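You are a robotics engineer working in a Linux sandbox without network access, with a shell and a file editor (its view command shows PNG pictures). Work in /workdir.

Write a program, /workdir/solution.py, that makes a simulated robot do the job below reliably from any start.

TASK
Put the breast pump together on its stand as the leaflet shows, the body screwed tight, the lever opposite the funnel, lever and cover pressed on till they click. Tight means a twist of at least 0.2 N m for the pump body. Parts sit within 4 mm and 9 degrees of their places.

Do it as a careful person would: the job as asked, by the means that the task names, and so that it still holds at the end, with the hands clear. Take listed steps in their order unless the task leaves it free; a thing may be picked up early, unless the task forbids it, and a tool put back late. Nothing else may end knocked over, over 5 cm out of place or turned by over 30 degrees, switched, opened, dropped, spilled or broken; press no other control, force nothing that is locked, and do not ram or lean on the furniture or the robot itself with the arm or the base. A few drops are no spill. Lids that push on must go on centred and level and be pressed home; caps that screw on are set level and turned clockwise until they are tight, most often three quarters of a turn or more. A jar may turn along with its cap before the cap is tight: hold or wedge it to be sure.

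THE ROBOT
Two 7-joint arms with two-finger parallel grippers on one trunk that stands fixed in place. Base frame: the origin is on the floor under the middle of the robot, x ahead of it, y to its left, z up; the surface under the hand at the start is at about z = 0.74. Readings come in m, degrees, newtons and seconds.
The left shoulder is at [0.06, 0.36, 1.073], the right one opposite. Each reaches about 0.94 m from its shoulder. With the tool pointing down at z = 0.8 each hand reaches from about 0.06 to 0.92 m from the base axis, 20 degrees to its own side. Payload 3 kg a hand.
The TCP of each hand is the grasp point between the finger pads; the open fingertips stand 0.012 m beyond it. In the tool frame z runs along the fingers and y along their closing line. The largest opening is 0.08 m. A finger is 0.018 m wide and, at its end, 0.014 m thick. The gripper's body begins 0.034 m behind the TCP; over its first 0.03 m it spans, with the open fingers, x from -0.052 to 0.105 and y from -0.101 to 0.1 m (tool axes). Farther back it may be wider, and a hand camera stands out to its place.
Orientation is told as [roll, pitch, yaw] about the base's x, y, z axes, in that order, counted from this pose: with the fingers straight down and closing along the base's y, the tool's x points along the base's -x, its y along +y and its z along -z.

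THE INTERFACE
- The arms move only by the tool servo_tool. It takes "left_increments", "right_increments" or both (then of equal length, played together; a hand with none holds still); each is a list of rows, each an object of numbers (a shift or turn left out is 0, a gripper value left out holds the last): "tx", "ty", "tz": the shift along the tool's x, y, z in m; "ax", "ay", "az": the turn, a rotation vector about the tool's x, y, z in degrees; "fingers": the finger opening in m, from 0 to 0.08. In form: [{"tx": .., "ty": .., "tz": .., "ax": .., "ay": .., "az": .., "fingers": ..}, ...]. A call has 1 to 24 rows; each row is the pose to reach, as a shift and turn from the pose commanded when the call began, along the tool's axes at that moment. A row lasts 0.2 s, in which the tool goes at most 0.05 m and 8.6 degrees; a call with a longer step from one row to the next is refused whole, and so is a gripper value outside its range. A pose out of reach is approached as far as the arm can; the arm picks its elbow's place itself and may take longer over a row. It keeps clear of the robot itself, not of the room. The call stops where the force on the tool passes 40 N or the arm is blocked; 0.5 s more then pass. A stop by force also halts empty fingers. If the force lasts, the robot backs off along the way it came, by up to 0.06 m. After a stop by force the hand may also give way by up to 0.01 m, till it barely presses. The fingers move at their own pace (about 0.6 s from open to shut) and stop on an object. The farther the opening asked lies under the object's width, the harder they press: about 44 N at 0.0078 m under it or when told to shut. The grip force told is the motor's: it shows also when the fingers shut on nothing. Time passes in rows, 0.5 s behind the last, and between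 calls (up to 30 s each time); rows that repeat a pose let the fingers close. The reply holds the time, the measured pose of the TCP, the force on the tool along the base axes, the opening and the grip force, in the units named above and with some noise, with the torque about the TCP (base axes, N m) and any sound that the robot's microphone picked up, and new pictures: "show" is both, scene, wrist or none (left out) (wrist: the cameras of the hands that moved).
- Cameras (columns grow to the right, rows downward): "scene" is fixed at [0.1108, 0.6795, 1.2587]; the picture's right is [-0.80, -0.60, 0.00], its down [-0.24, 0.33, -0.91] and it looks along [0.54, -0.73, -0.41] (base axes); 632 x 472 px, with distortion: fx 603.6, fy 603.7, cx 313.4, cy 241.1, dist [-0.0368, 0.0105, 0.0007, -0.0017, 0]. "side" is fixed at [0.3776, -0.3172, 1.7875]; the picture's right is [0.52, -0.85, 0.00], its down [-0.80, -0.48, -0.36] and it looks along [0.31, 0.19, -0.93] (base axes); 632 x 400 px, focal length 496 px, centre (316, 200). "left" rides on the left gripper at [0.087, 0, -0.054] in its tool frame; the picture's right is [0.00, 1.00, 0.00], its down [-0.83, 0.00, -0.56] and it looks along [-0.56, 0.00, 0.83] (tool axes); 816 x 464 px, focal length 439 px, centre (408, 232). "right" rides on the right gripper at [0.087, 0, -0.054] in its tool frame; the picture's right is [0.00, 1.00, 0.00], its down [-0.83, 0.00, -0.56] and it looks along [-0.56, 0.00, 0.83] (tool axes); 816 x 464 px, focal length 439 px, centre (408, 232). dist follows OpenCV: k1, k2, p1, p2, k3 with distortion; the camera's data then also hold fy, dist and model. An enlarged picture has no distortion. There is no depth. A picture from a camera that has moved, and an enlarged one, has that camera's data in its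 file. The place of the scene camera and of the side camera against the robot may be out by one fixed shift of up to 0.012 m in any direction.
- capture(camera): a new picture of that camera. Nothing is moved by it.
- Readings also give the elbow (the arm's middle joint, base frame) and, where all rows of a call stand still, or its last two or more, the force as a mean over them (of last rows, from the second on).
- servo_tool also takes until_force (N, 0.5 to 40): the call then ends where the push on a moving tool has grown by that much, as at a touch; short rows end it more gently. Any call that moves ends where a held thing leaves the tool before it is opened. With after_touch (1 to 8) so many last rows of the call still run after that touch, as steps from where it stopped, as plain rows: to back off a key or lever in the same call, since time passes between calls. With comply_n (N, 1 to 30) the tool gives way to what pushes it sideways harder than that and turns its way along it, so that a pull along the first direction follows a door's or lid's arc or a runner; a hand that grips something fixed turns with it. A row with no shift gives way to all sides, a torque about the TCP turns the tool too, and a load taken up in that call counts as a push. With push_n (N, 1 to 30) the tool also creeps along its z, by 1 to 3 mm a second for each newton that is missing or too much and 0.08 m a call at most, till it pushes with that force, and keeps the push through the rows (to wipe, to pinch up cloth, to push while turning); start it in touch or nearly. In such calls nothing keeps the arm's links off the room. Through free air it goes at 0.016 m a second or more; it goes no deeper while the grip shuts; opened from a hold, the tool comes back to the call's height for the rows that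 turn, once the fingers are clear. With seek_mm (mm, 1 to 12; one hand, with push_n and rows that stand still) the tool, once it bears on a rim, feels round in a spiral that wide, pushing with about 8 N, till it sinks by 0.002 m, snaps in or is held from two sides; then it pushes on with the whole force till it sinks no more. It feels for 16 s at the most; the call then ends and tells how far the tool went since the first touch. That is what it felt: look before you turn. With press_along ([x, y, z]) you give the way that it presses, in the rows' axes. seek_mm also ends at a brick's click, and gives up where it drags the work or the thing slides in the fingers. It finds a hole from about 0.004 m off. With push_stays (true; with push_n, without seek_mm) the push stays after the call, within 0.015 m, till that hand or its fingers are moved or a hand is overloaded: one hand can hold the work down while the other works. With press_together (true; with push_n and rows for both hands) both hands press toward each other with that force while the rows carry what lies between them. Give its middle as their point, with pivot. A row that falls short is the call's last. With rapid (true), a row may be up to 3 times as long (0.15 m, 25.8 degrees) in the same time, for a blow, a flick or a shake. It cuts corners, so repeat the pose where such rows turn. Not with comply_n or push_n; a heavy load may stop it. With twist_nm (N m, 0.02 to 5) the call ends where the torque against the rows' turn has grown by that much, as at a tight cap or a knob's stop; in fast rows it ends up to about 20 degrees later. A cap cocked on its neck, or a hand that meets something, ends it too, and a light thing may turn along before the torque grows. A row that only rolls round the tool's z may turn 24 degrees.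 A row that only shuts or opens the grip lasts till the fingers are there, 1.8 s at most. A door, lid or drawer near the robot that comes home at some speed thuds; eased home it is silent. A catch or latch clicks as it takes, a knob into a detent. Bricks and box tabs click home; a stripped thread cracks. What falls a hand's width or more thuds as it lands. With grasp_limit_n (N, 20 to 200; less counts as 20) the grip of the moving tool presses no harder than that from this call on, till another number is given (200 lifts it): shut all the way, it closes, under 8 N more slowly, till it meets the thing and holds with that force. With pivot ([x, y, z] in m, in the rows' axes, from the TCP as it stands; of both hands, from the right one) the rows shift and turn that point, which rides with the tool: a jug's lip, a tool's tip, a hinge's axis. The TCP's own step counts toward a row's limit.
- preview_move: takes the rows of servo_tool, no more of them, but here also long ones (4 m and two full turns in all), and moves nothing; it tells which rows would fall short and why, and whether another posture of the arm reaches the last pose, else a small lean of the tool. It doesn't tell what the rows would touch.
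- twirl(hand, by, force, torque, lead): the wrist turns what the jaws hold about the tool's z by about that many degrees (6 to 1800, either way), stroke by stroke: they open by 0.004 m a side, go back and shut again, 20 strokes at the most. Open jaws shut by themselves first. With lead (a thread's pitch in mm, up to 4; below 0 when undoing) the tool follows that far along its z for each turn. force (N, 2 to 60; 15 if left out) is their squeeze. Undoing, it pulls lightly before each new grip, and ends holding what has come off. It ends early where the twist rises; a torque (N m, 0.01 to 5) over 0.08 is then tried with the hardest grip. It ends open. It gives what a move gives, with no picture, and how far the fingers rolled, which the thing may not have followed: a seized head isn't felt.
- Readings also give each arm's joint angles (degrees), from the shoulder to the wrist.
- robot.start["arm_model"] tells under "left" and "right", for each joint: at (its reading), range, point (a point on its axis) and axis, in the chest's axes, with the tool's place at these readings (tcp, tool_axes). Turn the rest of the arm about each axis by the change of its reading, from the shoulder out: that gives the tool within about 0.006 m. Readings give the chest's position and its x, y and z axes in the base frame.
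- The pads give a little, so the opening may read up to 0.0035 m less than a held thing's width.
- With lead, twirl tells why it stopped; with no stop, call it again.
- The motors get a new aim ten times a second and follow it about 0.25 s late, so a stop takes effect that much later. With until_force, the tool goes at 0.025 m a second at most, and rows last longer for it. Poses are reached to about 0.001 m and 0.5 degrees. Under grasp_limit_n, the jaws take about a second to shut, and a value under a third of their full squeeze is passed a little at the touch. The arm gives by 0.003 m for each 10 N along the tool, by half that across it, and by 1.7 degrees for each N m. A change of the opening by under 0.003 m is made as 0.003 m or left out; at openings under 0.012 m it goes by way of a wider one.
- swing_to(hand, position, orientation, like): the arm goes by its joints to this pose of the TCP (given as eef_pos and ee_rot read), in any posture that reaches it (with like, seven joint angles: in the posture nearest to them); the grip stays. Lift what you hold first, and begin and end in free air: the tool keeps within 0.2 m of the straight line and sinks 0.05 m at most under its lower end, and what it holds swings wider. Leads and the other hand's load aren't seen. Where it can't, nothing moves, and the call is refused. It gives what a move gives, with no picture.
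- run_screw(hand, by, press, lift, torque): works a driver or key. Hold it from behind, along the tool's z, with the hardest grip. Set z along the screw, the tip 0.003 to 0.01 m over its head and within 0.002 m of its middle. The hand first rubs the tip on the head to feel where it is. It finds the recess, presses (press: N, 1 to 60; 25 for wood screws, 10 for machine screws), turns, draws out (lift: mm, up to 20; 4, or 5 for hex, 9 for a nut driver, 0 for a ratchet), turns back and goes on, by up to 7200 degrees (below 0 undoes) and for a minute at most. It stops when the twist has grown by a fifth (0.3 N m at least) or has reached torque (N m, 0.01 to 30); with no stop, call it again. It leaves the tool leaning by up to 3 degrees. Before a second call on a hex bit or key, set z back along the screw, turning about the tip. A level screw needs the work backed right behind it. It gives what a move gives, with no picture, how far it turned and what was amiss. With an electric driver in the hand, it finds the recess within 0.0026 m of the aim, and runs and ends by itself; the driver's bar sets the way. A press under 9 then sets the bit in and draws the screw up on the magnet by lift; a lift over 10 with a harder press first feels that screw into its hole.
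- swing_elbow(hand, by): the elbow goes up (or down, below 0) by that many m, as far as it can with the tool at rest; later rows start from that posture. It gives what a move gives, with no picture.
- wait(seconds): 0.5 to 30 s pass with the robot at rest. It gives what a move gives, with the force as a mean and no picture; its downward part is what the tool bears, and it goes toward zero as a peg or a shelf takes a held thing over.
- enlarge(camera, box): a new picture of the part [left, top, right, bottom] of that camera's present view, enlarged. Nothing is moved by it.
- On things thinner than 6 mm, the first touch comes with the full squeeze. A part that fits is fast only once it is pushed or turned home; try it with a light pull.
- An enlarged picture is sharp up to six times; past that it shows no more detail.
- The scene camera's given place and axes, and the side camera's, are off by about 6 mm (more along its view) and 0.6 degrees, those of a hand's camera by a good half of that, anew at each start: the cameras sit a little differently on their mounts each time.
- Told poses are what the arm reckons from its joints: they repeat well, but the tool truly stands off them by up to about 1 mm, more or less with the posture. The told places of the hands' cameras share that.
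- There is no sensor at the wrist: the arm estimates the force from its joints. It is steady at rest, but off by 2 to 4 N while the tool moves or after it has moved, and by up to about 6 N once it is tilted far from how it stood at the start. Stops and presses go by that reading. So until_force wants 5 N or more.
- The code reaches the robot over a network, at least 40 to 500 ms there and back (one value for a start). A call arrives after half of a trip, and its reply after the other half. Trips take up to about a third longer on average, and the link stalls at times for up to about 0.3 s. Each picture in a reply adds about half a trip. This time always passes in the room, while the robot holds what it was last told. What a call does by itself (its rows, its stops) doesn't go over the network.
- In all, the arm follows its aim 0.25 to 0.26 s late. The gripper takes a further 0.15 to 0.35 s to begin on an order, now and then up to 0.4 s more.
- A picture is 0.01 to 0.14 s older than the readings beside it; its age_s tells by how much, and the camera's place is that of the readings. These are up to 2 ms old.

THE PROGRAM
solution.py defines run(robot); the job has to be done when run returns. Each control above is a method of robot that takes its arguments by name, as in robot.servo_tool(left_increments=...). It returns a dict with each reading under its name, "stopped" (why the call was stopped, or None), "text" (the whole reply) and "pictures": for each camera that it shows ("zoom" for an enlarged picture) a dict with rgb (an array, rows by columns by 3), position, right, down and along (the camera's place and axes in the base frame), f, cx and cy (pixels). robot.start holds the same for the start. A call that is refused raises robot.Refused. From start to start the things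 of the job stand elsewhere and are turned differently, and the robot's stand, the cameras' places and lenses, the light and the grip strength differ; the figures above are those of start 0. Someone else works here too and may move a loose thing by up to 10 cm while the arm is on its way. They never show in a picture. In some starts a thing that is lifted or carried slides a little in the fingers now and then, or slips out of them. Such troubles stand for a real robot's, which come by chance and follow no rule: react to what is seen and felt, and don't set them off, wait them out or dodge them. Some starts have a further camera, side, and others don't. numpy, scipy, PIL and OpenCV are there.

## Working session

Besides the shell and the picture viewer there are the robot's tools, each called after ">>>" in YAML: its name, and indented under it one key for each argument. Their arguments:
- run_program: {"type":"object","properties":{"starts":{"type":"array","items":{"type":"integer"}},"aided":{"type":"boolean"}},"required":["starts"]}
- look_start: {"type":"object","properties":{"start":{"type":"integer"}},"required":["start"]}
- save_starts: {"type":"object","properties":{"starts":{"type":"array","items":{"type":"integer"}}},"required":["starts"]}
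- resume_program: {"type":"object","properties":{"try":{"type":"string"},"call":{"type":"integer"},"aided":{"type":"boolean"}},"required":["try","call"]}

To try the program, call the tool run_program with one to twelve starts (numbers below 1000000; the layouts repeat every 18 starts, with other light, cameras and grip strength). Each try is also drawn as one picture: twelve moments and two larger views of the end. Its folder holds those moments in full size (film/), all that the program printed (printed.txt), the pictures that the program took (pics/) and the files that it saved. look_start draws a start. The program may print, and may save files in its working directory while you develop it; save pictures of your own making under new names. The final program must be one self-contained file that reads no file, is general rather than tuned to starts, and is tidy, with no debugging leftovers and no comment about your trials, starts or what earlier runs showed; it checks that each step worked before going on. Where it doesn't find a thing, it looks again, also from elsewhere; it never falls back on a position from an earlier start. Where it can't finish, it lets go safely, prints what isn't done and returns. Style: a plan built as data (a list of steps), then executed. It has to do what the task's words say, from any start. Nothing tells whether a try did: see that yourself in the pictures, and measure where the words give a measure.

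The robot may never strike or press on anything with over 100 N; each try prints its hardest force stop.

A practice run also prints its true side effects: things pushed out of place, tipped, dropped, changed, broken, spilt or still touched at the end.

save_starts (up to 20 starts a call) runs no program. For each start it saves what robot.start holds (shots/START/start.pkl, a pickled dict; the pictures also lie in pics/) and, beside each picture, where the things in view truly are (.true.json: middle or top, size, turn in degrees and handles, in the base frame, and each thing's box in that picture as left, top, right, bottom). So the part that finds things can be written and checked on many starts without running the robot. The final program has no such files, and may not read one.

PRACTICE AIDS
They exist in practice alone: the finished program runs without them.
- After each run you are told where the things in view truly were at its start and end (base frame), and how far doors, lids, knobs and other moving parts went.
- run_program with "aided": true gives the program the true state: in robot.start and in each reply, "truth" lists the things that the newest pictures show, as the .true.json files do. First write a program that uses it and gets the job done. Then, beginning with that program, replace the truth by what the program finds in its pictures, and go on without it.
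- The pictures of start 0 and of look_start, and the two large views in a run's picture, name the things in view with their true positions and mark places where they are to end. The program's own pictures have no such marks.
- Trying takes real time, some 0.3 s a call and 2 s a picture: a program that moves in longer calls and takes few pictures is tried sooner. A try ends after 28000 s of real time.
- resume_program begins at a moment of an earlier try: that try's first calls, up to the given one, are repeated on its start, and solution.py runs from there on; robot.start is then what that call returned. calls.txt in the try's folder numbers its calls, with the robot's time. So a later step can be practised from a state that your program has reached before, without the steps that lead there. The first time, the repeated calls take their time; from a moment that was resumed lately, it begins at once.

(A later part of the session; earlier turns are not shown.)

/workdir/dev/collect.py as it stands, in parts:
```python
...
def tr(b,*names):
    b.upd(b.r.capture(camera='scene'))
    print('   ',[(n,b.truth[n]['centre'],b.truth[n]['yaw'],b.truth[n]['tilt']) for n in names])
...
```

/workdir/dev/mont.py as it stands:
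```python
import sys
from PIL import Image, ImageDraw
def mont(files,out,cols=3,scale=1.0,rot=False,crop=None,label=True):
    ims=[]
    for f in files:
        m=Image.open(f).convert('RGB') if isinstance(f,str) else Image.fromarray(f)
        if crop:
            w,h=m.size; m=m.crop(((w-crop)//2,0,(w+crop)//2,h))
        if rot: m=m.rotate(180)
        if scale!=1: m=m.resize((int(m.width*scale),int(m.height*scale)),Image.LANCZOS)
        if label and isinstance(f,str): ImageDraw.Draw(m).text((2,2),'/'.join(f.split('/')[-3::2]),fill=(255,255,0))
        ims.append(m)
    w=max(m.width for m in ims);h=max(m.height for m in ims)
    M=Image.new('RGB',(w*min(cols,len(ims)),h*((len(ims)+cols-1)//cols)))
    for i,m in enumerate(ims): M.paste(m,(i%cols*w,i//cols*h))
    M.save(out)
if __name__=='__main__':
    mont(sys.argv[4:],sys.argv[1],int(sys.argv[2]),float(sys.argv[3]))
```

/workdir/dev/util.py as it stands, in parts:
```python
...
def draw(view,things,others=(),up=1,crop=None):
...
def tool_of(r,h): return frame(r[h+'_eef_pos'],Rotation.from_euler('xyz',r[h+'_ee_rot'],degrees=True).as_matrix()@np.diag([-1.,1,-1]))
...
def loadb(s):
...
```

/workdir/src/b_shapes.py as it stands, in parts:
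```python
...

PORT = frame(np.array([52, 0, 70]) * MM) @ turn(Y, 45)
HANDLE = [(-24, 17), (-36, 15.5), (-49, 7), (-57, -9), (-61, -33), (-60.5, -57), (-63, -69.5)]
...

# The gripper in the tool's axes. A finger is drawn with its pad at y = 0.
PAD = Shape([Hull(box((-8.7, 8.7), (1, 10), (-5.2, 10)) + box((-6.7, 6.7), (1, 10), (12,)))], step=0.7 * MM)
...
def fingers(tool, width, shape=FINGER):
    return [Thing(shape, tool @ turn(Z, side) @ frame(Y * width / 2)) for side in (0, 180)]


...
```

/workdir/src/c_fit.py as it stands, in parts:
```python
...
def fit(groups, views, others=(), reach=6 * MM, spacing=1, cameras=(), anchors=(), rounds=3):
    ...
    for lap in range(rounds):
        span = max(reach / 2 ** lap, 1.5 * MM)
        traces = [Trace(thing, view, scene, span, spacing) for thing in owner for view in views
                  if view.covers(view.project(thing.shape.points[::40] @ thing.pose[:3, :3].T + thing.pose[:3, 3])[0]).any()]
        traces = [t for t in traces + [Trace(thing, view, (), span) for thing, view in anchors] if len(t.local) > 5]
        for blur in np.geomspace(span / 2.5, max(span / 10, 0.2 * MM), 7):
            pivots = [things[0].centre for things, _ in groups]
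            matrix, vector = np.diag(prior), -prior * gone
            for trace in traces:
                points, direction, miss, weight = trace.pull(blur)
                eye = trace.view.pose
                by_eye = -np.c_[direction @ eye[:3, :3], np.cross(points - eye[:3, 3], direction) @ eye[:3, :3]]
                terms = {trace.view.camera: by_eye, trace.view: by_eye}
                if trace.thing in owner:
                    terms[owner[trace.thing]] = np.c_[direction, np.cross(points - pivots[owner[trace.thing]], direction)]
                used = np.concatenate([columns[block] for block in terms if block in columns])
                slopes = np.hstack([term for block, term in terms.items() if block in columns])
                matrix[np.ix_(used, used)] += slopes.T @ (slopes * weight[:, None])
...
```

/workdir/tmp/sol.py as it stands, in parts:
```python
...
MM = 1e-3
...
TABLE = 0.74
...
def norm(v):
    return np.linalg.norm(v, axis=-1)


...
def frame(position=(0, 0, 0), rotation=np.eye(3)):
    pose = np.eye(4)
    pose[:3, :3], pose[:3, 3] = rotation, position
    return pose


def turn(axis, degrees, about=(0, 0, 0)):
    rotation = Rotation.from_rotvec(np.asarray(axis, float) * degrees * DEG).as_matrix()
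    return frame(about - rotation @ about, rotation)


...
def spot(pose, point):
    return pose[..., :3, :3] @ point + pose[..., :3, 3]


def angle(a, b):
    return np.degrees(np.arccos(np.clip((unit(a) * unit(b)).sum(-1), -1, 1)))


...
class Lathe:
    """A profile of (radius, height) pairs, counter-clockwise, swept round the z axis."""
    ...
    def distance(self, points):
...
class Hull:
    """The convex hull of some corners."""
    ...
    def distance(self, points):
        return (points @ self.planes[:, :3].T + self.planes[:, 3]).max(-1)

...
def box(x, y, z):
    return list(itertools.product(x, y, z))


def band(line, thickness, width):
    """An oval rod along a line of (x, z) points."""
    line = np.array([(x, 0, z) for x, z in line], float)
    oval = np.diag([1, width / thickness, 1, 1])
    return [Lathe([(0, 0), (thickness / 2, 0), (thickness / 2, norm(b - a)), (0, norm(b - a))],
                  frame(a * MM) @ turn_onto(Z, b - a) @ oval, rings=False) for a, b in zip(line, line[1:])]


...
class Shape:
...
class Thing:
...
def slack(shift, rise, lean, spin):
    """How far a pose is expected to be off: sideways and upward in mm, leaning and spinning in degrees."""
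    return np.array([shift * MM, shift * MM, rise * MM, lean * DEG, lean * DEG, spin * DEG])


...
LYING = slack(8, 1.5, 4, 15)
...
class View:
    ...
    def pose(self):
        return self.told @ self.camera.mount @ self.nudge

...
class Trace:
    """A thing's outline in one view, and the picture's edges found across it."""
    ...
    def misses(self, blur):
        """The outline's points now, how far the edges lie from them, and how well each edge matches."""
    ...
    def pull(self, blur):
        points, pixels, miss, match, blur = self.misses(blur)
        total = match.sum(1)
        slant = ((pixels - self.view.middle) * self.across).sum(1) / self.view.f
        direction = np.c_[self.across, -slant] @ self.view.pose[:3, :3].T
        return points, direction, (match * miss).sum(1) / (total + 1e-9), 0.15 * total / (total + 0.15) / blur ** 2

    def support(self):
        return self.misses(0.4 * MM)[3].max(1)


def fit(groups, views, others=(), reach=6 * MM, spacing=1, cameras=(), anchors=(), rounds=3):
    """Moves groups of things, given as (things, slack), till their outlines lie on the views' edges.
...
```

View /workdir/tmp/a.png

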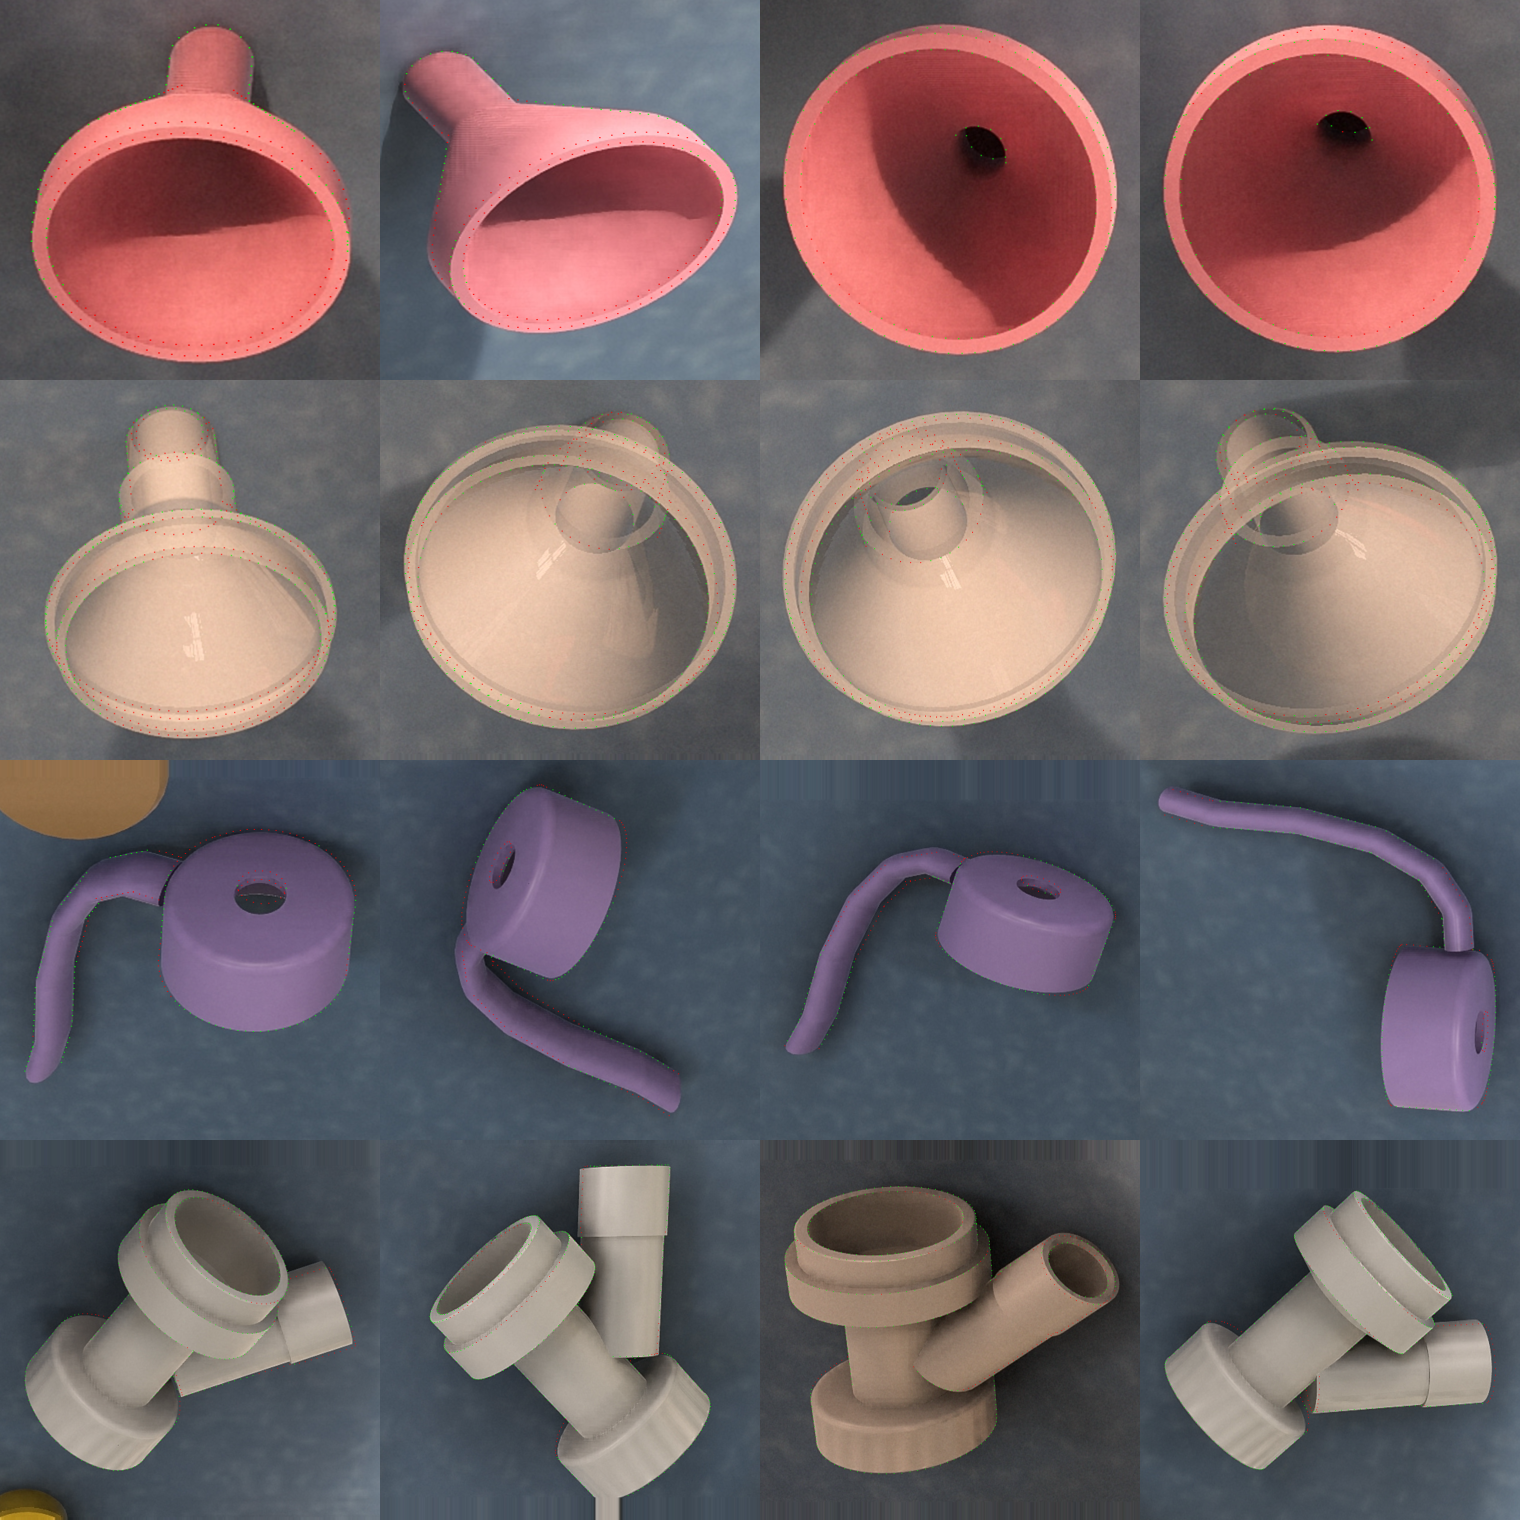

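```bash
cd /workdir && cat > dev/t4.py <<'E'
from util import *
for s in (0,2,6,9,13,16):
    th,zv,*_=loadb(s)
    for name in ('cushion','funnel','diaphragm','valve','lever'):
        t=th[name];vs=[v for n,v in zv if n==name];P=t.pose.copy()
        for v in vs:v.play=slack(.25,.25,.02,.02)
        r=fit([([t],slack(3,3,3,3))],vs,list(th.values()),reach=4*MM,rounds=4)[t]
        print(s,name,len(vs),round(r[0],2),(t.centre-spot(P,t.shape.centre))*1000,'z',round((t.pose[2,3]-TABLE)*1000,1),'tilt',round(angle(t.pose[:3,2],Z),1),np.array([Trace(t,v,list(th.values()),2*MM).support().mean() for v in vs if len(Trace(t,v,list(th.values()),2*MM).local)]))
E
python3 dev/t4.py
```

```text
0 cushion 6 0.64 [ 0.06 -0.06  1.32] z 1.1 tilt 0.2 [0.61 0.66 0.76 0.73 0.7  0.61]
0 funnel 4 0.37 [-0.71  0.05  1.41] z 1.5 tilt 0.2 [0.48 0.51 0.49 0.52]
0 diaphragm 6 0.63 [-0.04 -0.1   0.07] z -0.2 tilt 0.0 [0.77 0.78 0.75 0.77 0.7  0.75]
0 valve 4 0.61 [ 0.03  0.05 -0.03] z -0.2 tilt 0.6 [0.6  0.72 0.69 0.66]
0 lever 4 0.42 [-0.05  0.09 -0.02] z 26.3 tilt 97.4 [0.44 0.34 0.41 0.52]
2 cushion 4 0.69 [-0.14 -0.21  0.18] z 0.3 tilt 0.0 [0.66 0.71 0.76 0.72]
2 funnel 3 0.43 [-0.34  0.55 -0.76] z -1.2 tilt 0.2 [0.56 0.52 0.59]
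2 diaphragm 3 0.74 [ 0.02 -0.15  0.43] z 0.2 tilt 0.1 [0.78 0.76 0.73]
2 valve 5 0.6 [ 0.28  0.07 -0.12] z -0.2 tilt 0.5 [0.61 0.65 0.74 0.73 0.65]
2 lever 6 0.56 [-0.1  -0.01  0.13] z 26.3 tilt 93.3 [0.64 0.53 0.61 0.54 0.59 0.6 ]
6 cushion 3 0.63 [ 0.07  0.01 -0.14] z -0.0 tilt 0.1 [0.65 0.77 0.66]
6 funnel 4 0.53 [ 0.16  0.27 -0.71] z -1.5 tilt 0.2 [0.5  0.53 0.52 0.61]
6 diaphragm 6 0.71 [0.02 0.03 0.25] z -0.1 tilt 0.1 [0.75 0.78 0.74 0.77 0.72 0.69]
6 valve 4 0.64 [-0.01 -0.05  0.04] z -0.1 tilt 0.2 [0.63 0.67 0.81 0.64]
6 lever 6 0.53 [-0.01  0.    0.03] z 26.1 tilt 91.6 [0.53 0.57 0.57 0.53 0.57 0.5 ]
9 cushion 3 0.18 [ 0.02  0.01 -0.21] z -0.3 tilt 0.2 [0.75 0.8  0.69]
9 funnel 4 0.2 [ 0.18 -0.05  0.01] z -0.3 tilt 0.1 [0.47 0.52 0.53 0.51]
9 diaphragm 5 0.8 [0.01 0.15 0.44] z 0.1 tilt 0.2 [0.81 0.81 0.85 0.86 0.82]
9 valve 6 0.62 [-0.09  0.02  0.22] z -0.2 tilt 0.3 [0.66 0.61 0.82 0.75 0.66 0.6 ]
9 lever 4 0.52 [-0.01  0.    0.12] z 27.0 tilt 93.3 [0.53 0.6  0.56 0.5 ]
13 cushion 3 0.78 [0.03 0.07 0.46] z 0.8 tilt 0.2 [0.85 0.79 0.71]
13 funnel 1 0.64 [-0.24 -0.3   0.63] z 0.7 tilt 0.2 [0.64]
13 diaphragm 5 0.81 [-0.05  0.06  0.3 ] z 0.0 tilt 0.1 [0.84 0.83 0.86 0.87 0.83]
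13 valve 4 0.71 [0.04 0.05 0.04] z -0.5 tilt 0.3 [0.69 0.79 0.83 0.69]
13 lever 6 0.56 [-0.    0.    0.01] z 25.7 tilt 91.4 [0.54 0.58 0.58 0.58 0.62 0.54]
16 cushion 4 0.79 [0.   0.16 0.52] z 0.3 tilt 0.1 [0.77 0.88 0.87 0.7 ]
16 funnel 4 0.53 [ 0.03 -0.17 -0.22] z -0.6 tilt 0.1 [0.56 0.64 0.59 0.55]
16 diaphragm 4 0.76 [-0.    0.04  0.21] z 0.1 tilt 0.2 [0.85 0.81 0.81 0.79]
16 valve 6 0.62 [ 0.03 -0.06 -0.04] z -0.2 tilt 0.2 [0.68 0.68 0.72 0.75 0.58 0.6 ]
16 lever 4 0.55 [-0.06  0.06  0.18] z 26.4 tilt 93.4 [0.61 0.54 0.57 0.57]
```

```bash
cd /workdir && python3 - <<'E'
s=open('src/c_fit.py').read()
s=s.replace("""            for trace in traces:
                points, direction, miss, weight""","""            for k, (things, _) in enumerate(groups):
                if all(thing.shape.round for thing in things):
                    spin = np.r_[0, 0, 0, things[0].pose[:3, 2]]
                    matrix[np.ix_(columns[k], columns[k])] += 1e7 * np.outer(spin, spin)
            for trace in traces:
                points, direction, miss, weight""")
open('src/c_fit.py','w').write(s)
E
python3 dev/t3.py | grep -v '^[0-9]' | awk 'NR%3!=1'
```

```text
   err [0.31 0.16 0.12] [0.5  0.41 0.55]
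{'stand': 0.63, 'bottle': 0.64, 'valve': 0.59, 'diaphragm': 0.71, 'stem': 0.64, 'funnel': 0.5, 'cushion': 0.67, 'cover': 0.78, 'body': 0.65, 'lever': 0.42} [0.12 0.11 0.09]
   err [1.35 0.51 0.01] [0.73 0.35 0.5 ]
{'stand': 0.6, 'bottle': 0.62, 'valve': 0.62, 'diaphragm': 0.72, 'stem': 0.69, 'funnel': 0.6, 'cushion': 0.76, 'cover': 0.77, 'body': 0.61, 'lever': 0.57} [0.13 0.15 0.12]
   err [ 0.99 -1.77  0.01] [0.55 0.64 0.62]
{'stand': 0.58, 'bottle': 0.63, 'valve': 0.59, 'diaphragm': 0.68, 'stem': 0.61, 'funnel': 0.57, 'cushion': 0.69, 'cover': 0.73, 'body': 0.59, 'lever': 0.53} [0.15 0.14 0.13]
   err [0.84 0.03 0.08] [0.74 0.34 0.58]
{'stand': 0.57, 'bottle': 0.58, 'valve': 0.58, 'diaphragm': 0.81, 'stem': 0.6, 'funnel': 0.54, 'cushion': 0.79, 'cover': 0.74, 'body': 0.62, 'lever': 0.49} [0.09 0.12 0.09]
   err [-0.75 -1.84  0.02] [0.56 0.97 0.61]
{'stand': 0.6, 'bottle': 0.67, 'valve': 0.69, 'diaphragm': 0.81, 'stem': 0.67, 'funnel': 0.64, 'cushion': 0.79, 'cover': 0.79, 'body': 0.61, 'lever': 0.56} [0.24 0.21 0.12]
   err [-0.11 -0.2  -0.05] [0.38 0.85 0.59]
{'stand': 0.61, 'bottle': 0.66, 'valve': 0.6, 'diaphragm': 0.79, 'stem': 0.68, 'funnel': 0.58, 'cushion': 0.8, 'cover': 0.72, 'body': 0.63, 'lever': 0.56} [0.1  0.13 0.1 ]
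```

```bash
cd /workdir && cat > dev/t5.py <<'E'
from util import *
from collections import defaultdict
D=defaultdict(list)
for s in (0,2,6,9,13,16):
    th,zv,*_=loadb(s)
    for n,v in zv:
        if len(sys.argv)>1 and n not in sys.argv: continue
        t=th[n]; tr=Trace(t,v,list(th.values()),2.5*MM); v.__dict__.pop('tones',None)
        if len(tr.local)<6: continue
        pts,pix,miss,match,blur=tr.misses(MM); d=tr.pull(MM)[1]@t.pose[:3,:3]
        own=np.argmin([np.abs(p.distance(tr.local)) for p in t.shape.pieces],0)
        for i,l in enumerate(tr.local):
            p=t.shape.pieces[own[i]]; q=spot(p.back,l); dd=p.back[:3,:3]@d[i]; r=np.hypot(*q[:2]); J=np.array([dd[:2]@q[:2]/r,dd[2]])
            e=norm(p.profile-[r,q[2]]); k=e.argmin()
            if e[k]<1e-6: key=(n,own[i],k,'ring',tuple((p.profile[k]*1000).round(1)))
            else:
                a=np.clip((([r,q[2]]-p.profile)*p.side).sum(1)/(p.side**2).sum(1),0,1); k=norm(p.profile+a[:,None]*p.side-[r,q[2]]).argmin(); key=(n,own[i],k,'side',tuple((p.profile[k]*1000).round(1)))
            D[key].append((J,miss[i]*1000,tr.strength[i]))
g=np.mgrid[-1.5:1.51:.1,-2:2.01:.1].reshape(2,-1).T
for key in sorted(D):
    J,M,S=map(np.array,zip(*D[key]))
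    if len(J)<25: continue
    sc=np.array([(S*np.exp(-.5*((M-(J@x)[:,None])/.25)**2)).max(1).mean()-.002*norm(x) for x in g]); b=sc.argmax()
    print(key[0],key[1],key[3],*key[4],'n',len(J),'now %.2f best %.2f'%(sc[len(g)//2],sc[b]),g[b].round(1)+0)
E
python3 dev/t5.py
```

```text
body 0 ring 20.0 0.0 n 611 now 0.59 best 0.61 [-0.1  0. ]
body 0 ring 23.4 0.0 n 1190 now 0.68 best 0.74 [-0.1  0.1]
body 0 side 23.4 0.0 n 423 now 0.77 best 0.83 [0.1 0. ]
body 0 ring 23.4 18.0 n 180 now 0.27 best 0.78 [-0.1 -0.9]
body 0 side 23.4 18.0 n 38 now 0.05 best 0.73 [-0.2 -0.9]
body 0 ring 21.5 20.0 n 362 now 0.05 best 0.67 [ 0.6 -2. ]
body 0 side 13.0 20.0 n 522 now 0.77 best 0.80 [0.1 0. ]
body 0 ring 25.0 58.0 n 1051 now 0.72 best 0.72 [0. 0.]
body 0 side 25.0 58.0 n 274 now 0.79 best 0.83 [0.1 0. ]
body 0 ring 25.0 70.0 n 1094 now 0.63 best 0.65 [0.  0.1]
body 0 side 22.0 70.0 n 190 now 0.78 best 0.80 [0.1 0. ]
body 0 ring 22.0 80.0 n 1240 now 0.67 best 0.70 [-0.1  0. ]
body 0 ring 18.8 80.0 n 761 now 0.65 best 0.67 [0.1 0.1]
body 0 ring 9.0 63.0 n 98 now 0.11 best 0.28 [-0.3 -2. ]
body 1 ring 12.3 -56.0 n 240 now 0.14 best 0.62 [-0.1 -0.7]
body 1 side 12.3 -56.0 n 485 now 0.32 best 0.42 [0.4 0. ]
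body 1 side 12.3 -20.0 n 25 now 0.20 best 0.32 [ 0.8 -0.5]
body 1 ring 12.8 -19.0 n 64 now 0.25 best 0.40 [ 0.7 -0.3]
body 1 side 12.8 -19.0 n 406 now 0.26 best 0.32 [0.5 0. ]
body 1 ring 12.8 0.0 n 602 now 0.28 best 0.45 [-0.2 -0.5]
body 1 ring 10.2 0.0 n 254 now 0.24 best 0.37 [ 0.9 -0.3]
bottle 0 ring 24.0 0.0 n 88 now 0.30 best 0.59 [-1.2  2. ]
bottle 0 ring 26.5 3.0 n 875 now 0.54 best 0.68 [-0.2  0. ]
bottle 0 side 26.5 3.0 n 1582 now 0.69 best 0.69 [0. 0.]
bottle 0 ring 26.5 69.0 n 456 now 0.55 best 0.69 [-0.1 -0.4]
bottle 0 side 26.5 69.0 n 88 now 0.51 best 0.69 [-0.1 -0.3]
bottle 0 ring 25.0 73.0 n 180 now 0.14 best 0.61 [ 0.4 -2. ]
bottle 0 side 18.0 81.0 n 328 now 0.32 best 0.52 [ 0.6 -0.1]
bottle 0 ring 18.3 94.0 n 1418 now 0.56 best 0.70 [ 0.2 -0.1]
bottle 0 ring 16.0 94.0 n 1246 now 0.59 best 0.61 [-0.1 -0.1]
cover 0 ring 31.0 0.0 n 1149 now 0.83 best 0.84 [0.  0.1]
cover 0 side 31.0 0.0 n 204 now 0.90 best 0.90 [0. 0.]
cover 0 ring 31.0 9.0 n 1231 now 0.88 best 0.90 [-0.1  0.1]
cover 0 ring 30.0 10.0 n 103 now 0.91 best 0.91 [-0.3  0.3]
cover 0 side 9.0 10.0 n 312 now 0.59 best 0.59 [0. 0.]
cover 0 ring 9.0 22.0 n 283 now 0.49 best 0.49 [0. 0.]
cover 0 side 9.0 22.0 n 26 now 0.30 best 0.30 [ 0.1 -0.1]
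cover 0 ring 7.5 24.0 n 72 now 0.24 best 0.24 [0. 0.]
cushion 0 ring 4.5 0.0 n 46 now 0.72 best 0.73 [ 0.1 -0.5]
cushion 0 ring 5.5 0.0 n 40 now 0.26 best 0.56 [0.5 0.1]
cushion 0 ring 6.7 2.0 n 61 now 0.41 best 0.70 [ 0.1 -0.5]
cushion 0 side 6.7 2.0 n 78 now 0.54 best 0.63 [0.1 0. ]
cushion 0 side 6.7 15.0 n 240 now 0.21 best 0.38 [ 0.5 -0.5]
cushion 0 ring 24.3 39.0 n 670 now 0.33 best 0.82 [ 0.  -1.6]
cushion 0 side 24.3 39.0 n 92 now 0.85 best 0.87 [0.1 0. ]
cushion 0 ring 24.3 44.0 n 1748 now 0.80 best 0.83 [0.1 0. ]
cushion 0 ring 22.0 44.0 n 1587 now 0.82 best 0.82 [0. 0.]
cushion 0 ring 4.5 16.0 n 94 now 0.43 best 0.89 [-0.1  0.9]
diaphragm 0 ring 16.5 0.0 n 203 now 0.53 best 0.82 [0.5 0.9]
diaphragm 0 side 16.5 0.0 n 68 now 0.88 best 0.88 [0.1 0.1]
diaphragm 0 ring 18.2 2.5 n 439 now 0.86 best 0.86 [0. 0.]
diaphragm 0 side 18.2 2.5 n 40 now 0.80 best 0.83 [0.1 0. ]
diaphragm 0 ring 21.4 16.0 n 918 now 0.65 best 0.72 [0.1 0. ]
diaphragm 0 side 21.4 16.0 n 162 now 0.71 best 0.83 [0.1 0. ]
diaphragm 0 ring 21.4 23.0 n 821 now 0.83 best 0.83 [0. 0.]
diaphragm 0 ring 20.5 24.0 n 174 now 0.85 best 0.85 [ 0.2 -0.2]
diaphragm 0 ring 16.3 24.0 n 1467 now 0.74 best 0.77 [0.1 0. ]
diaphragm 0 ring 14.2 20.0 n 343 now 0.77 best 0.85 [-0.2 -0.3]
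funnel 0 ring 7.4 0.0 n 460 now 0.33 best 0.33 [0. 0.]
funnel 0 ring 8.5 0.0 n 540 now 0.32 best 0.32 [0.1 0. ]
funnel 0 ring 9.8 2.0 n 245 now 0.44 best 0.45 [0.1 0.1]
funnel 0 side 9.8 2.0 n 304 now 0.32 best 0.32 [0. 0.]
funnel 0 ring 12.4 18.0 n 780 now 0.48 best 0.49 [0.1 0. ]
funnel 0 side 12.4 18.0 n 228 now 0.31 best 0.31 [0. 0.]
funnel 0 side 12.4 29.0 n 208 now 0.32 best 0.32 [-0.1 -0.1]
funnel 0 ring 29.8 51.0 n 1838 now 0.51 best 0.63 [0.1 2. ]
funnel 0 side 29.8 51.0 n 36 now 0.82 best 0.89 [0.1 0. ]
funnel 0 ring 29.8 53.0 n 1836 now 0.59 best 0.63 [0.1 0. ]
funnel 0 side 27.8 53.0 n 111 now 0.42 best 0.44 [0.1 0. ]
funnel 0 ring 27.8 59.0 n 1704 now 0.62 best 0.66 [0.1 0. ]
funnel 0 ring 26.0 59.0 n 1620 now 0.69 best 0.69 [0. 0.]
funnel 0 ring 7.4 29.0 n 190 now 0.47 best 0.47 [0. 0.]
lever 0 ring 22.8 0.0 n 1326 now 0.33 best 0.54 [-0.5  1. ]
lever 0 ring 25.5 0.0 n 1848 now 0.59 best 0.61 [-0.1  0. ]
lever 0 side 25.5 0.0 n 670 now 0.65 best 0.65 [0. 0.]
lever 0 ring 25.5 24.0 n 318 now 0.03 best 0.46 [-0.8 -2. ]
lever 0 side 25.5 24.0 n 49 now 0.03 best 0.50 [-1.5 -1.5]
lever 0 ring 23.5 26.0 n 648 now 0.07 best 0.10 [-1.1 -2. ]
lever 0 ring 6.5 26.0 n 196 now 0.09 best 0.18 [ 1.3 -1.5]
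lever 0 ring 6.5 23.0 n 78 now 0.21 best 0.33 [-0.4 -0.8]
lever 1 side 4.0 0.0 n 166 now 0.22 best 0.35 [-0.5  0. ]
lever 2 side 4.0 0.0 n 384 now 0.44 best 0.46 [0.2 0. ]
lever 3 side 4.0 0.0 n 504 now 0.68 best 0.68 [0.1 0. ]
lever 4 side 4.0 0.0 n 715 now 0.69 best 0.70 [0.1 0. ]
lever 5 side 4.0 0.0 n 698 now 0.71 best 0.71 [0. 0.]
lever 6 side 4.0 0.0 n 348 now 0.49 best 0.51 [-0.2  0. ]
stand 0 ring 58.0 1.0 n 1439 now 0.60 best 0.67 [-0.2 -0.6]
stand 0 side 58.0 1.0 n 106 now 0.82 best 0.84 [-0.1  0. ]
stand 0 ring 58.0 6.0 n 2919 now 0.60 best 0.74 [-0.1  0.5]
stand 0 side 32.0 10.0 n 660 now 0.58 best 0.58 [0. 0.]
stand 0 ring 32.0 46.0 n 1905 now 0.18 best 0.60 [ 0.  -1.4]
stand 0 ring 29.5 46.0 n 224 now 0.19 best 0.70 [-1.1 -2. ]
stand 0 ring 27.2 43.0 n 566 now 0.75 best 0.79 [-0.1 -0.5]
stem 0 ring 13.4 0.0 n 794 now 0.67 best 0.75 [-0.2 -0.1]
stem 0 side 13.4 0.0 n 108 now 0.84 best 0.87 [-0.1  0. ]
stem 0 ring 13.4 3.0 n 1444 now 0.80 best 0.82 [-0.1  0.1]
stem 0 side 6.0 3.0 n 1404 now 0.72 best 0.72 [0. 0.]
stem 0 ring 6.0 42.0 n 191 now 0.58 best 0.74 [ 0.  -0.8]
stem 0 side 6.0 42.0 n 144 now 0.33 best 0.79 [-0.3 -0.2]
stem 0 ring 4.0 46.0 n 510 now 0.33 best 0.63 [ 0.  -0.8]
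valve 0 ring 14.0 0.0 n 225 now 0.39 best 0.64 [0.4 0.9]
valve 0 side 14.0 0.0 n 58 now 0.66 best 0.68 [0.  0.1]
valve 0 ring 15.2 2.0 n 387 now 0.77 best 0.78 [0.  0.1]
valve 0 ring 18.0 12.0 n 990 now 0.66 best 0.73 [0. 2.]
valve 0 side 18.0 12.0 n 52 now 0.87 best 0.87 [0. 0.]
valve 0 ring 18.0 14.0 n 2091 now 0.81 best 0.81 [0. 0.]
valve 0 side 8.0 14.0 n 364 now 0.46 best 0.46 [0. 0.]
valve 0 ring 8.0 24.0 n 986 now 0.33 best 0.46 [-0.2 -0.5]
valve 0 ring 5.7 24.0 n 696 now 0.73 best 0.86 [0.2 0.1]
```

```bash
cd /workdir && cat > dev/v2.py <<'E'
from util import *
ims=[]
for a in sys.argv[1:]:
    s,name,ks=a.split(':')
    th,zv,*_=loadb(int(s))
    vs=[v for n,v in zv if n==name]
    ims+=[draw(vs[int(k)],[th[name]],up=1,crop=330) for k in ks if int(k)<len(vs)]
mont(ims,'tmp/a.png',5)
E
rm tmp/a.png; python3 dev/v2.py 13:lever:01234 2:lever:01234 0:stand:12 0:valve:0 0:stem:0 13:bottle:01 13:diaphragm:01 2:cover:0 2:funnel:0
```

```text
(no output)
```

View /workdir/tmp/a.png

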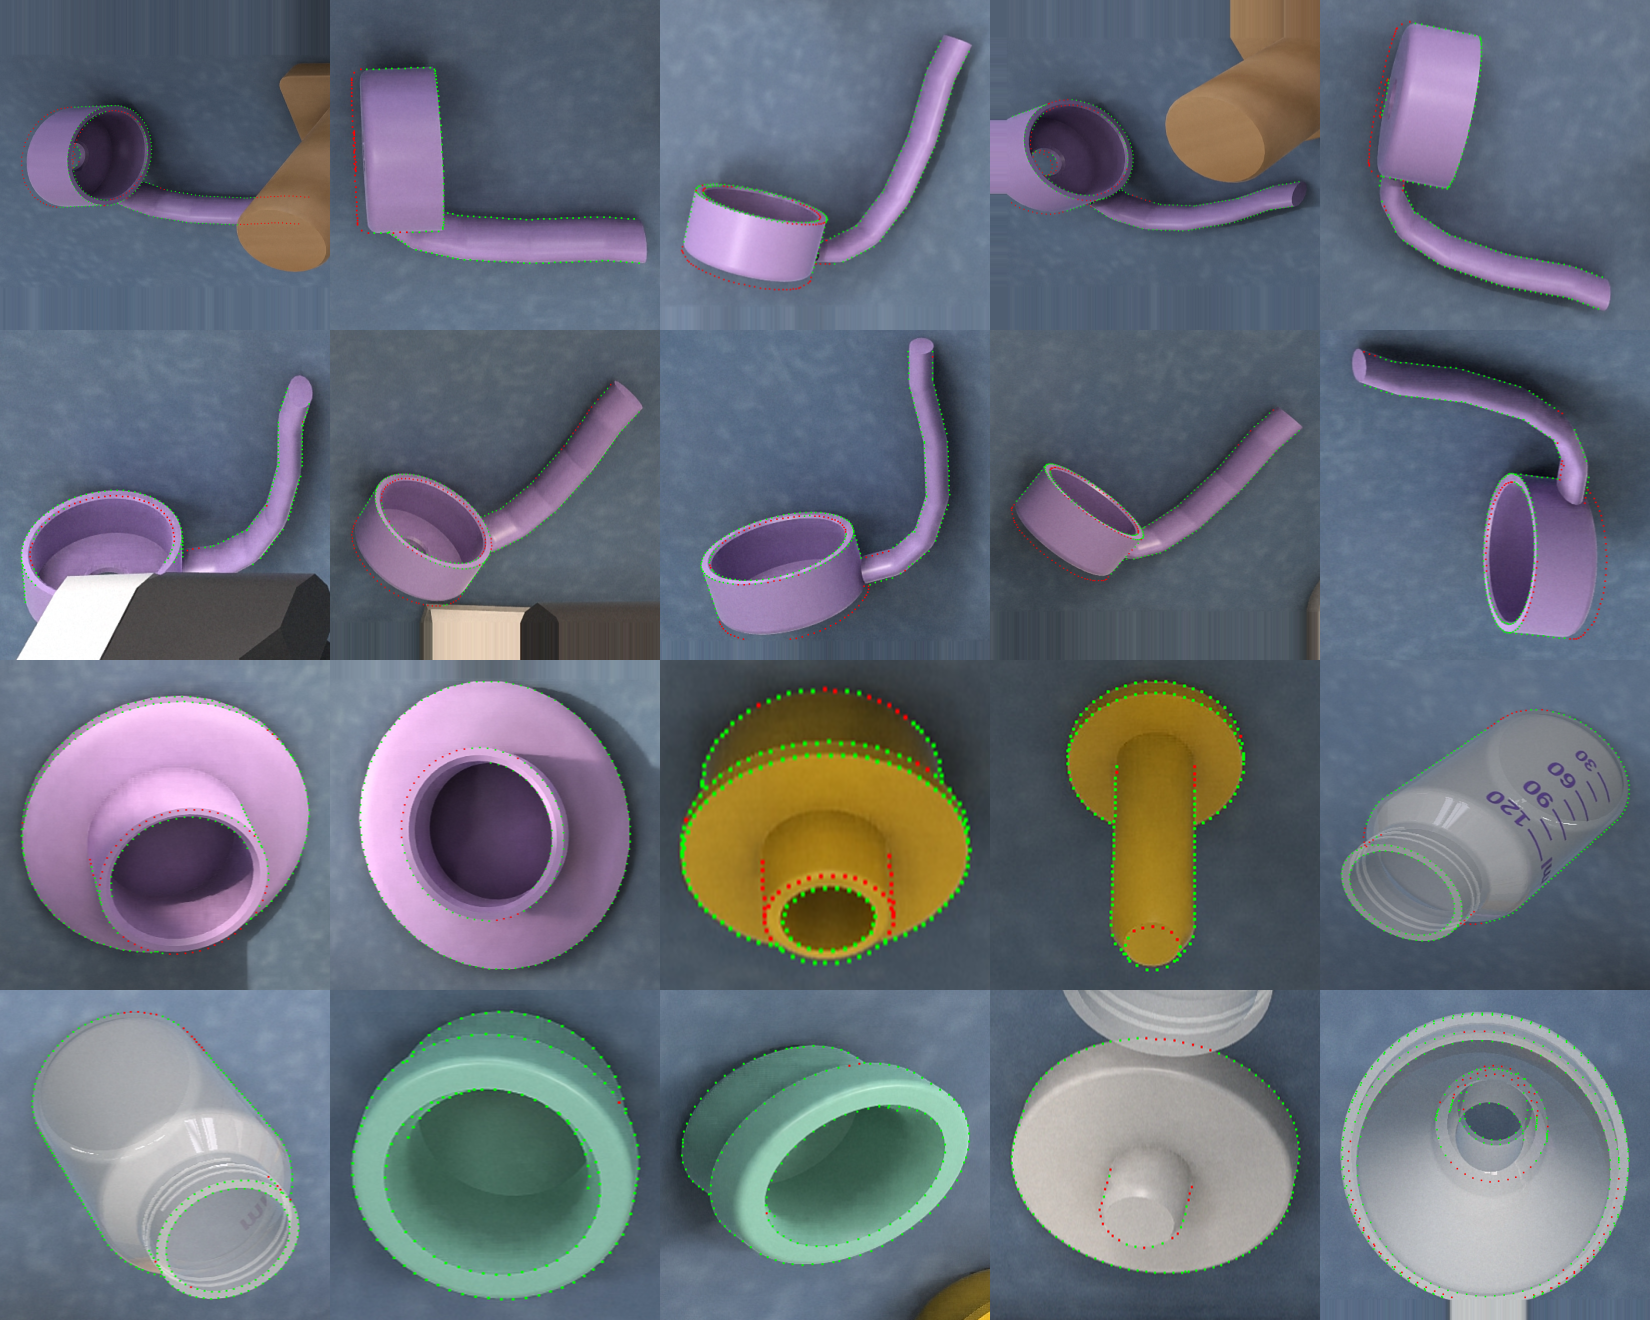

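```bash
cd /workdir && cat > dev/t6.py <<'E'
from util import *
name=sys.argv[1]
def make(p):
    if name=='body':
        x,z,a,r1,r2,ri,L,l2=p
        P=frame(np.array([x,0,z])*MM)@turn(Y,a)
        return Shape([Lathe([(20, 0), (23.4, 0), (23.4, 16.7), (22, 18), (13, 18), (13, 58), (25, 58), (25, 70), (22, 70),
                          (22, 80), (18.9, 80), (18.9, 62), (9, 62), (9, 16), (20, 16)]),
                   Lathe([(0, -L), (r1, -L), (r1, -l2), (r2, -l2), (r2, 0), (ri, 0), (ri, -20), (0, -20)],P)],round=False)
    else:
        H,ri,rh,t,w=p[:5]
        return Shape([Lathe([(ri, 0), (25.5, 0), (25.5, H-1.5), (24, H), (rh, H), (rh, H-3), (ri, H-3)])]+band(p[5:].reshape(-1,2),t,w),round=False)
p=np.array([52,70,45,12.3,13,10.5,56.5,19]) if name=='body' else np.r_[22,22.5,7,8,16,np.ravel([(-24, 17), (-36, 15.5), (-49, 7), (-57, -9), (-61, -33), (-60.5, -57), (-63.5, -73)])]
data=[]
for s in (0,2,6,9,13,16):
    th,zv,*_=loadb(s); vs=[v for n,v in zv if n==name][:5]
    for v in vs:v.play=slack(.3,.3,.02,.02)
    data.append((th[name],vs,[th['post']]))
def score(p):
    sh=make(p);S=[]
    for t,vs,o in data:
        for v in vs:
            tr=Trace(Thing(sh,t.pose),v,o,2*MM)
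            if len(tr.local): S.append(tr.support())
    return np.concatenate(S).mean()
for step in (.8,.6,.4,.3,.2,.2):
    sh=make(p)
    for t,vs,o in data: t.shape=sh; fit([([t],LYING)],vs,o,reach=2*MM,rounds=2)
    best=score(p)
    for i in range(len(p)):
        for sg in(1,-1):
            q=p.copy();q[i]+=sg*step;sc=score(q)
            if sc>best+1e-4: best,p=sc,q;break
    print(round(best,3),p.round(1).tolist(),np.ptp(make(p).points,axis=0)*1000,flush=True)
E
(OMP_NUM_THREADS=1 python3 dev/t6.py body > tmp/o1 & OMP_NUM_THREADS=1 python3 dev/t6.py lever > tmp/o2; wait); cat tmp/o1 tmp/o2
```

```text
0.696 [52.0, 69.2, 45.0, 12.3, 13.0, 11.3, 56.5, 19.8] [86.08 49.96 80.  ]
0.717 [52.0, 69.2, 44.4, 12.3, 13.0, 11.3, 56.5, 20.4] [86.17 49.96 80.  ]
0.73 [52.0, 69.2, 44.4, 12.3, 13.4, 11.7, 56.5, 20.4] [86.47 49.96 80.  ]
0.739 [52.0, 69.2, 44.4, 12.3, 13.4, 11.7, 56.5, 20.4] [86.47 49.96 80.  ]
0.74 [52.0, 69.2, 44.4, 12.5, 13.4, 11.7, 56.5, 20.4] [86.47 49.96 80.  ]
0.743 [52.0, 69.2, 44.6, 12.5, 13.4, 11.7, 56.5, 20.2] [86.43 49.96 80.  ]
0.606 [22.0, 22.5, 6.2, 8.0, 16.0, -23.2, 16.2, -36.0, 15.5, -49.0, 7.0, -57.0, -9.8, -61.0, -33.0, -60.5, -56.2, -63.5, -72.2] [92.55 50.84 94.88]
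0.622 [22.6, 22.5, 6.8, 8.0, 16.0, -23.2, 15.6, -36.0, 15.5, -49.0, 7.0, -57.0, -9.8, -61.0, -33.6, -60.5, -55.6, -63.5, -71.6] [92.55 50.84 94.88]
0.653 [22.6, 22.9, 6.8, 8.4, 16.0, -23.2, 15.6, -36.4, 15.1, -49.0, 7.0, -57.0, -9.8, -61.0, -33.6, -60.5, -55.2, -63.5, -71.2] [92.74 50.84 94.52]
0.666 [22.6, 23.2, 6.8, 8.1, 16.0, -23.2, 15.9, -36.7, 15.1, -49.0, 7.0, -57.0, -9.8, -61.0, -33.6, -60.5, -54.9, -63.5, -70.9] [92.6  50.84 94.19]
0.673 [22.8, 23.2, 6.8, 8.3, 16.0, -23.2, 15.9, -36.9, 15.1, -48.8, 7.0, -57.0, -9.6, -61.0, -33.6, -60.5, -54.9, -63.7, -70.9] [92.88 50.84 94.45]
0.676 [22.8, 23.4, 6.8, 8.3, 16.0, -23.2, 15.9, -37.1, 15.1, -48.8, 7.0, -57.0, -9.6, -61.0, -33.6, -60.5, -54.9, -63.7, -70.7] [92.88 50.84 94.26]
```

```bash
cd /workdir && python3 - <<'E'
s=open('src/b_shapes.py').read()
a=s.index('PORT = frame');b=s.index('# The gripper in the tool')
s=s[:a]+'''PORT = frame(np.array([52, 0, 69.2]) * MM) @ turn(Y, 45)
HANDLE = [(-23.2, 15.9), (-37, 15.1), (-48.8, 7), (-57, -9.6), (-61, -33.6), (-60.5, -55), (-63.7, -72)]

SHAPES = {
    "leaflet": Shape([Hull(box((-96, 96), (-210, 210), (0,)) + box((88, 96), (-210, 210), (265,)))],
                     "white", round=False, step=6 * MM),
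    "block": Shape([Hull(box((-28, 28), (-90, 90), (0, 22)))], "wood", round=False, step=3 * MM),
    "post": Shape([Hull(box((-34, 34), (-38, 38), (0, 12))), Lathe([(0, 12), (21, 12), (21, 92), (19.5, 94), (0, 94)])],
                  "wood", round=False, step=2.5 * MM),
    "stand": Shape([Lathe([(0, 0), (57.8, 0), (57.9, 6.5), (32, 10), (32, 44.6), (30.8, 46), (29.5, 46), (27.1, 42.5),
                           (27.1, 12), (0, 12)])], "purple", step=3 * MM),
    "bottle": Shape([Lathe([(0, 0), (23.5, 0), (26.5, 3.3), (26.5, 68.5), (25.2, 71.5), (18.5, 80), (18.5, 94), (16, 94),
                            (16, 80), (0, 80)])], "white"),
    "valve": Shape([Lathe([(0, 0), (13.7, 0), (15.2, 2), (15.2, 12), (18, 12), (18, 14), (8, 14), (8, 23.5), (5.9, 24),
                           (5.9, 3), (0, 3)])], "yellow", step=1.5 * MM),
    "body": Shape([Lathe([(20, 0), (23.4, 0), (23.4, 16.7), (22, 18), (13, 18), (13, 58), (25, 58), (25, 70), (22, 70),
                          (22, 80), (18.9, 80), (18.9, 62), (9, 62), (9, 16), (20, 16)]),
                   Lathe([(0, -56.5), (12.5, -56.5), (12.5, -20), (13.4, -20), (13.4, 0), (11.7, 0), (10.1, -2.5),
                          (10.1, -20), (0, -20)], PORT)], "white", round=False),
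    "diaphragm": Shape([Lathe([(0, 0), (16.3, 0), (18.2, 2.5), (18.2, 16), (21.5, 16), (21.5, 23), (20.5, 24),
                               (16.4, 24), (14, 19.7), (14, 3), (0, 3)])], "green"),
    "stem": Shape([Lathe([(0, 0), (13.3, 0), (13.3, 3), (6, 3), (6, 41.2), (3.7, 45.7), (0, 45.7)])],
                  "yellow", step=1.5 * MM),
    "lever": Shape([Lathe([(23.4, 0), (25.5, 0), (25.5, 21.3), (24, 22.8), (6.8, 22.8), (6.8, 19), (22.3, 19), (22.3, 2)])]
                   + band(HANDLE, 8.2, 16), "purple", round=False),
    "funnel": Shape([Lathe([(7.4, 0), (8.5, 0), (9.8, 2), (9.8, 18), (12.5, 18), (12.5, 29), (27.9, 51), (29.9, 51),
                            (29.9, 53), (27.9, 53), (27.9, 59), (26, 59), (26, 53), (7.4, 29)])], "white", clear=True),
    "cushion": Shape([Lathe([(4.5, 0), (5.9, 0), (6.8, 1.6), (6.8, 14), (24.4, 37.4), (24.4, 44), (22, 44), (22, 40),
                             (4.5, 17)])], "pink"),
    "cover": Shape([Lathe([(28.5, 0), (31, 0), (31, 9), (30, 10), (9, 10), (9, 22), (7.5, 24), (0, 24), (0, 7),
                           (28.5, 7)])], "white"),
}

'''+s[b:]
open('src/b_shapes.py','w').write(s)
E
python3 dev/t3.py | grep -v '^[0-9]' | awk 'NR%3!=1'
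cat > dev/v3.py <<'E'
from util import *
ims=[]
for s in (0,13,6):
    th,zv,wide,cams,out,F=loadb(s)
    for k,(h,p) in enumerate(F):
        v=View(p,cams[h]);T=tool_of(out[4],h)
        if k in(0,3): ims.append(draw(v,fingers(T,.08,PAD)))
mont(ims,'tmp/a.png',2,.9)
E
rm tmp/a.png;python3 dev/v3.py
```

```text
   err [ 0.43  0.1  -0.02] [0.42 0.37 0.5 ]
{'stand': 0.68, 'bottle': 0.69, 'valve': 0.61, 'diaphragm': 0.73, 'stem': 0.65, 'funnel': 0.51, 'cushion': 0.74, 'cover': 0.79, 'body': 0.73, 'lever': 0.74} [0.09 0.1  0.05]
   err [ 1.1   0.54 -0.09] [0.29 0.25 0.47]
{'stand': 0.66, 'bottle': 0.67, 'valve': 0.63, 'diaphragm': 0.74, 'stem': 0.72, 'funnel': 0.61, 'cushion': 0.84, 'cover': 0.77, 'body': 0.72, 'lever': 0.65} [0.12 0.13 0.1 ]
   err [ 0.81 -1.59 -0.03] [0.33 0.52 0.51]
{'stand': 0.65, 'bottle': 0.68, 'valve': 0.61, 'diaphragm': 0.7, 'stem': 0.64, 'funnel': 0.58, 'cushion': 0.78, 'cover': 0.74, 'body': 0.66, 'lever': 0.59} [0.16 0.14 0.09]
   err [ 0.6  -0.09 -0.03] [0.36 0.31 0.52]
{'stand': 0.63, 'bottle': 0.61, 'valve': 0.59, 'diaphragm': 0.83, 'stem': 0.63, 'funnel': 0.55, 'cushion': 0.85, 'cover': 0.74, 'body': 0.71, 'lever': 0.57} [0.08 0.09 0.07]
   err [-0.77 -1.63 -0.04] [0.56 0.55 0.56]
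{'stand': 0.68, 'bottle': 0.72, 'valve': 0.71, 'diaphragm': 0.84, 'stem': 0.7, 'funnel': 0.64, 'cushion': 0.85, 'cover': 0.79, 'body': 0.75, 'lever': 0.66} [0.25 0.19 0.12]
   err [-0.1  -0.02 -0.12] [0.25 0.36 0.58]
{'stand': 0.68, 'bottle': 0.7, 'valve': 0.62, 'diaphragm': 0.81, 'stem': 0.72, 'funnel': 0.6, 'cushion': 0.85, 'cover': 0.73, 'body': 0.73, 'lever': 0.65} [0.1  0.1  0.07]
```

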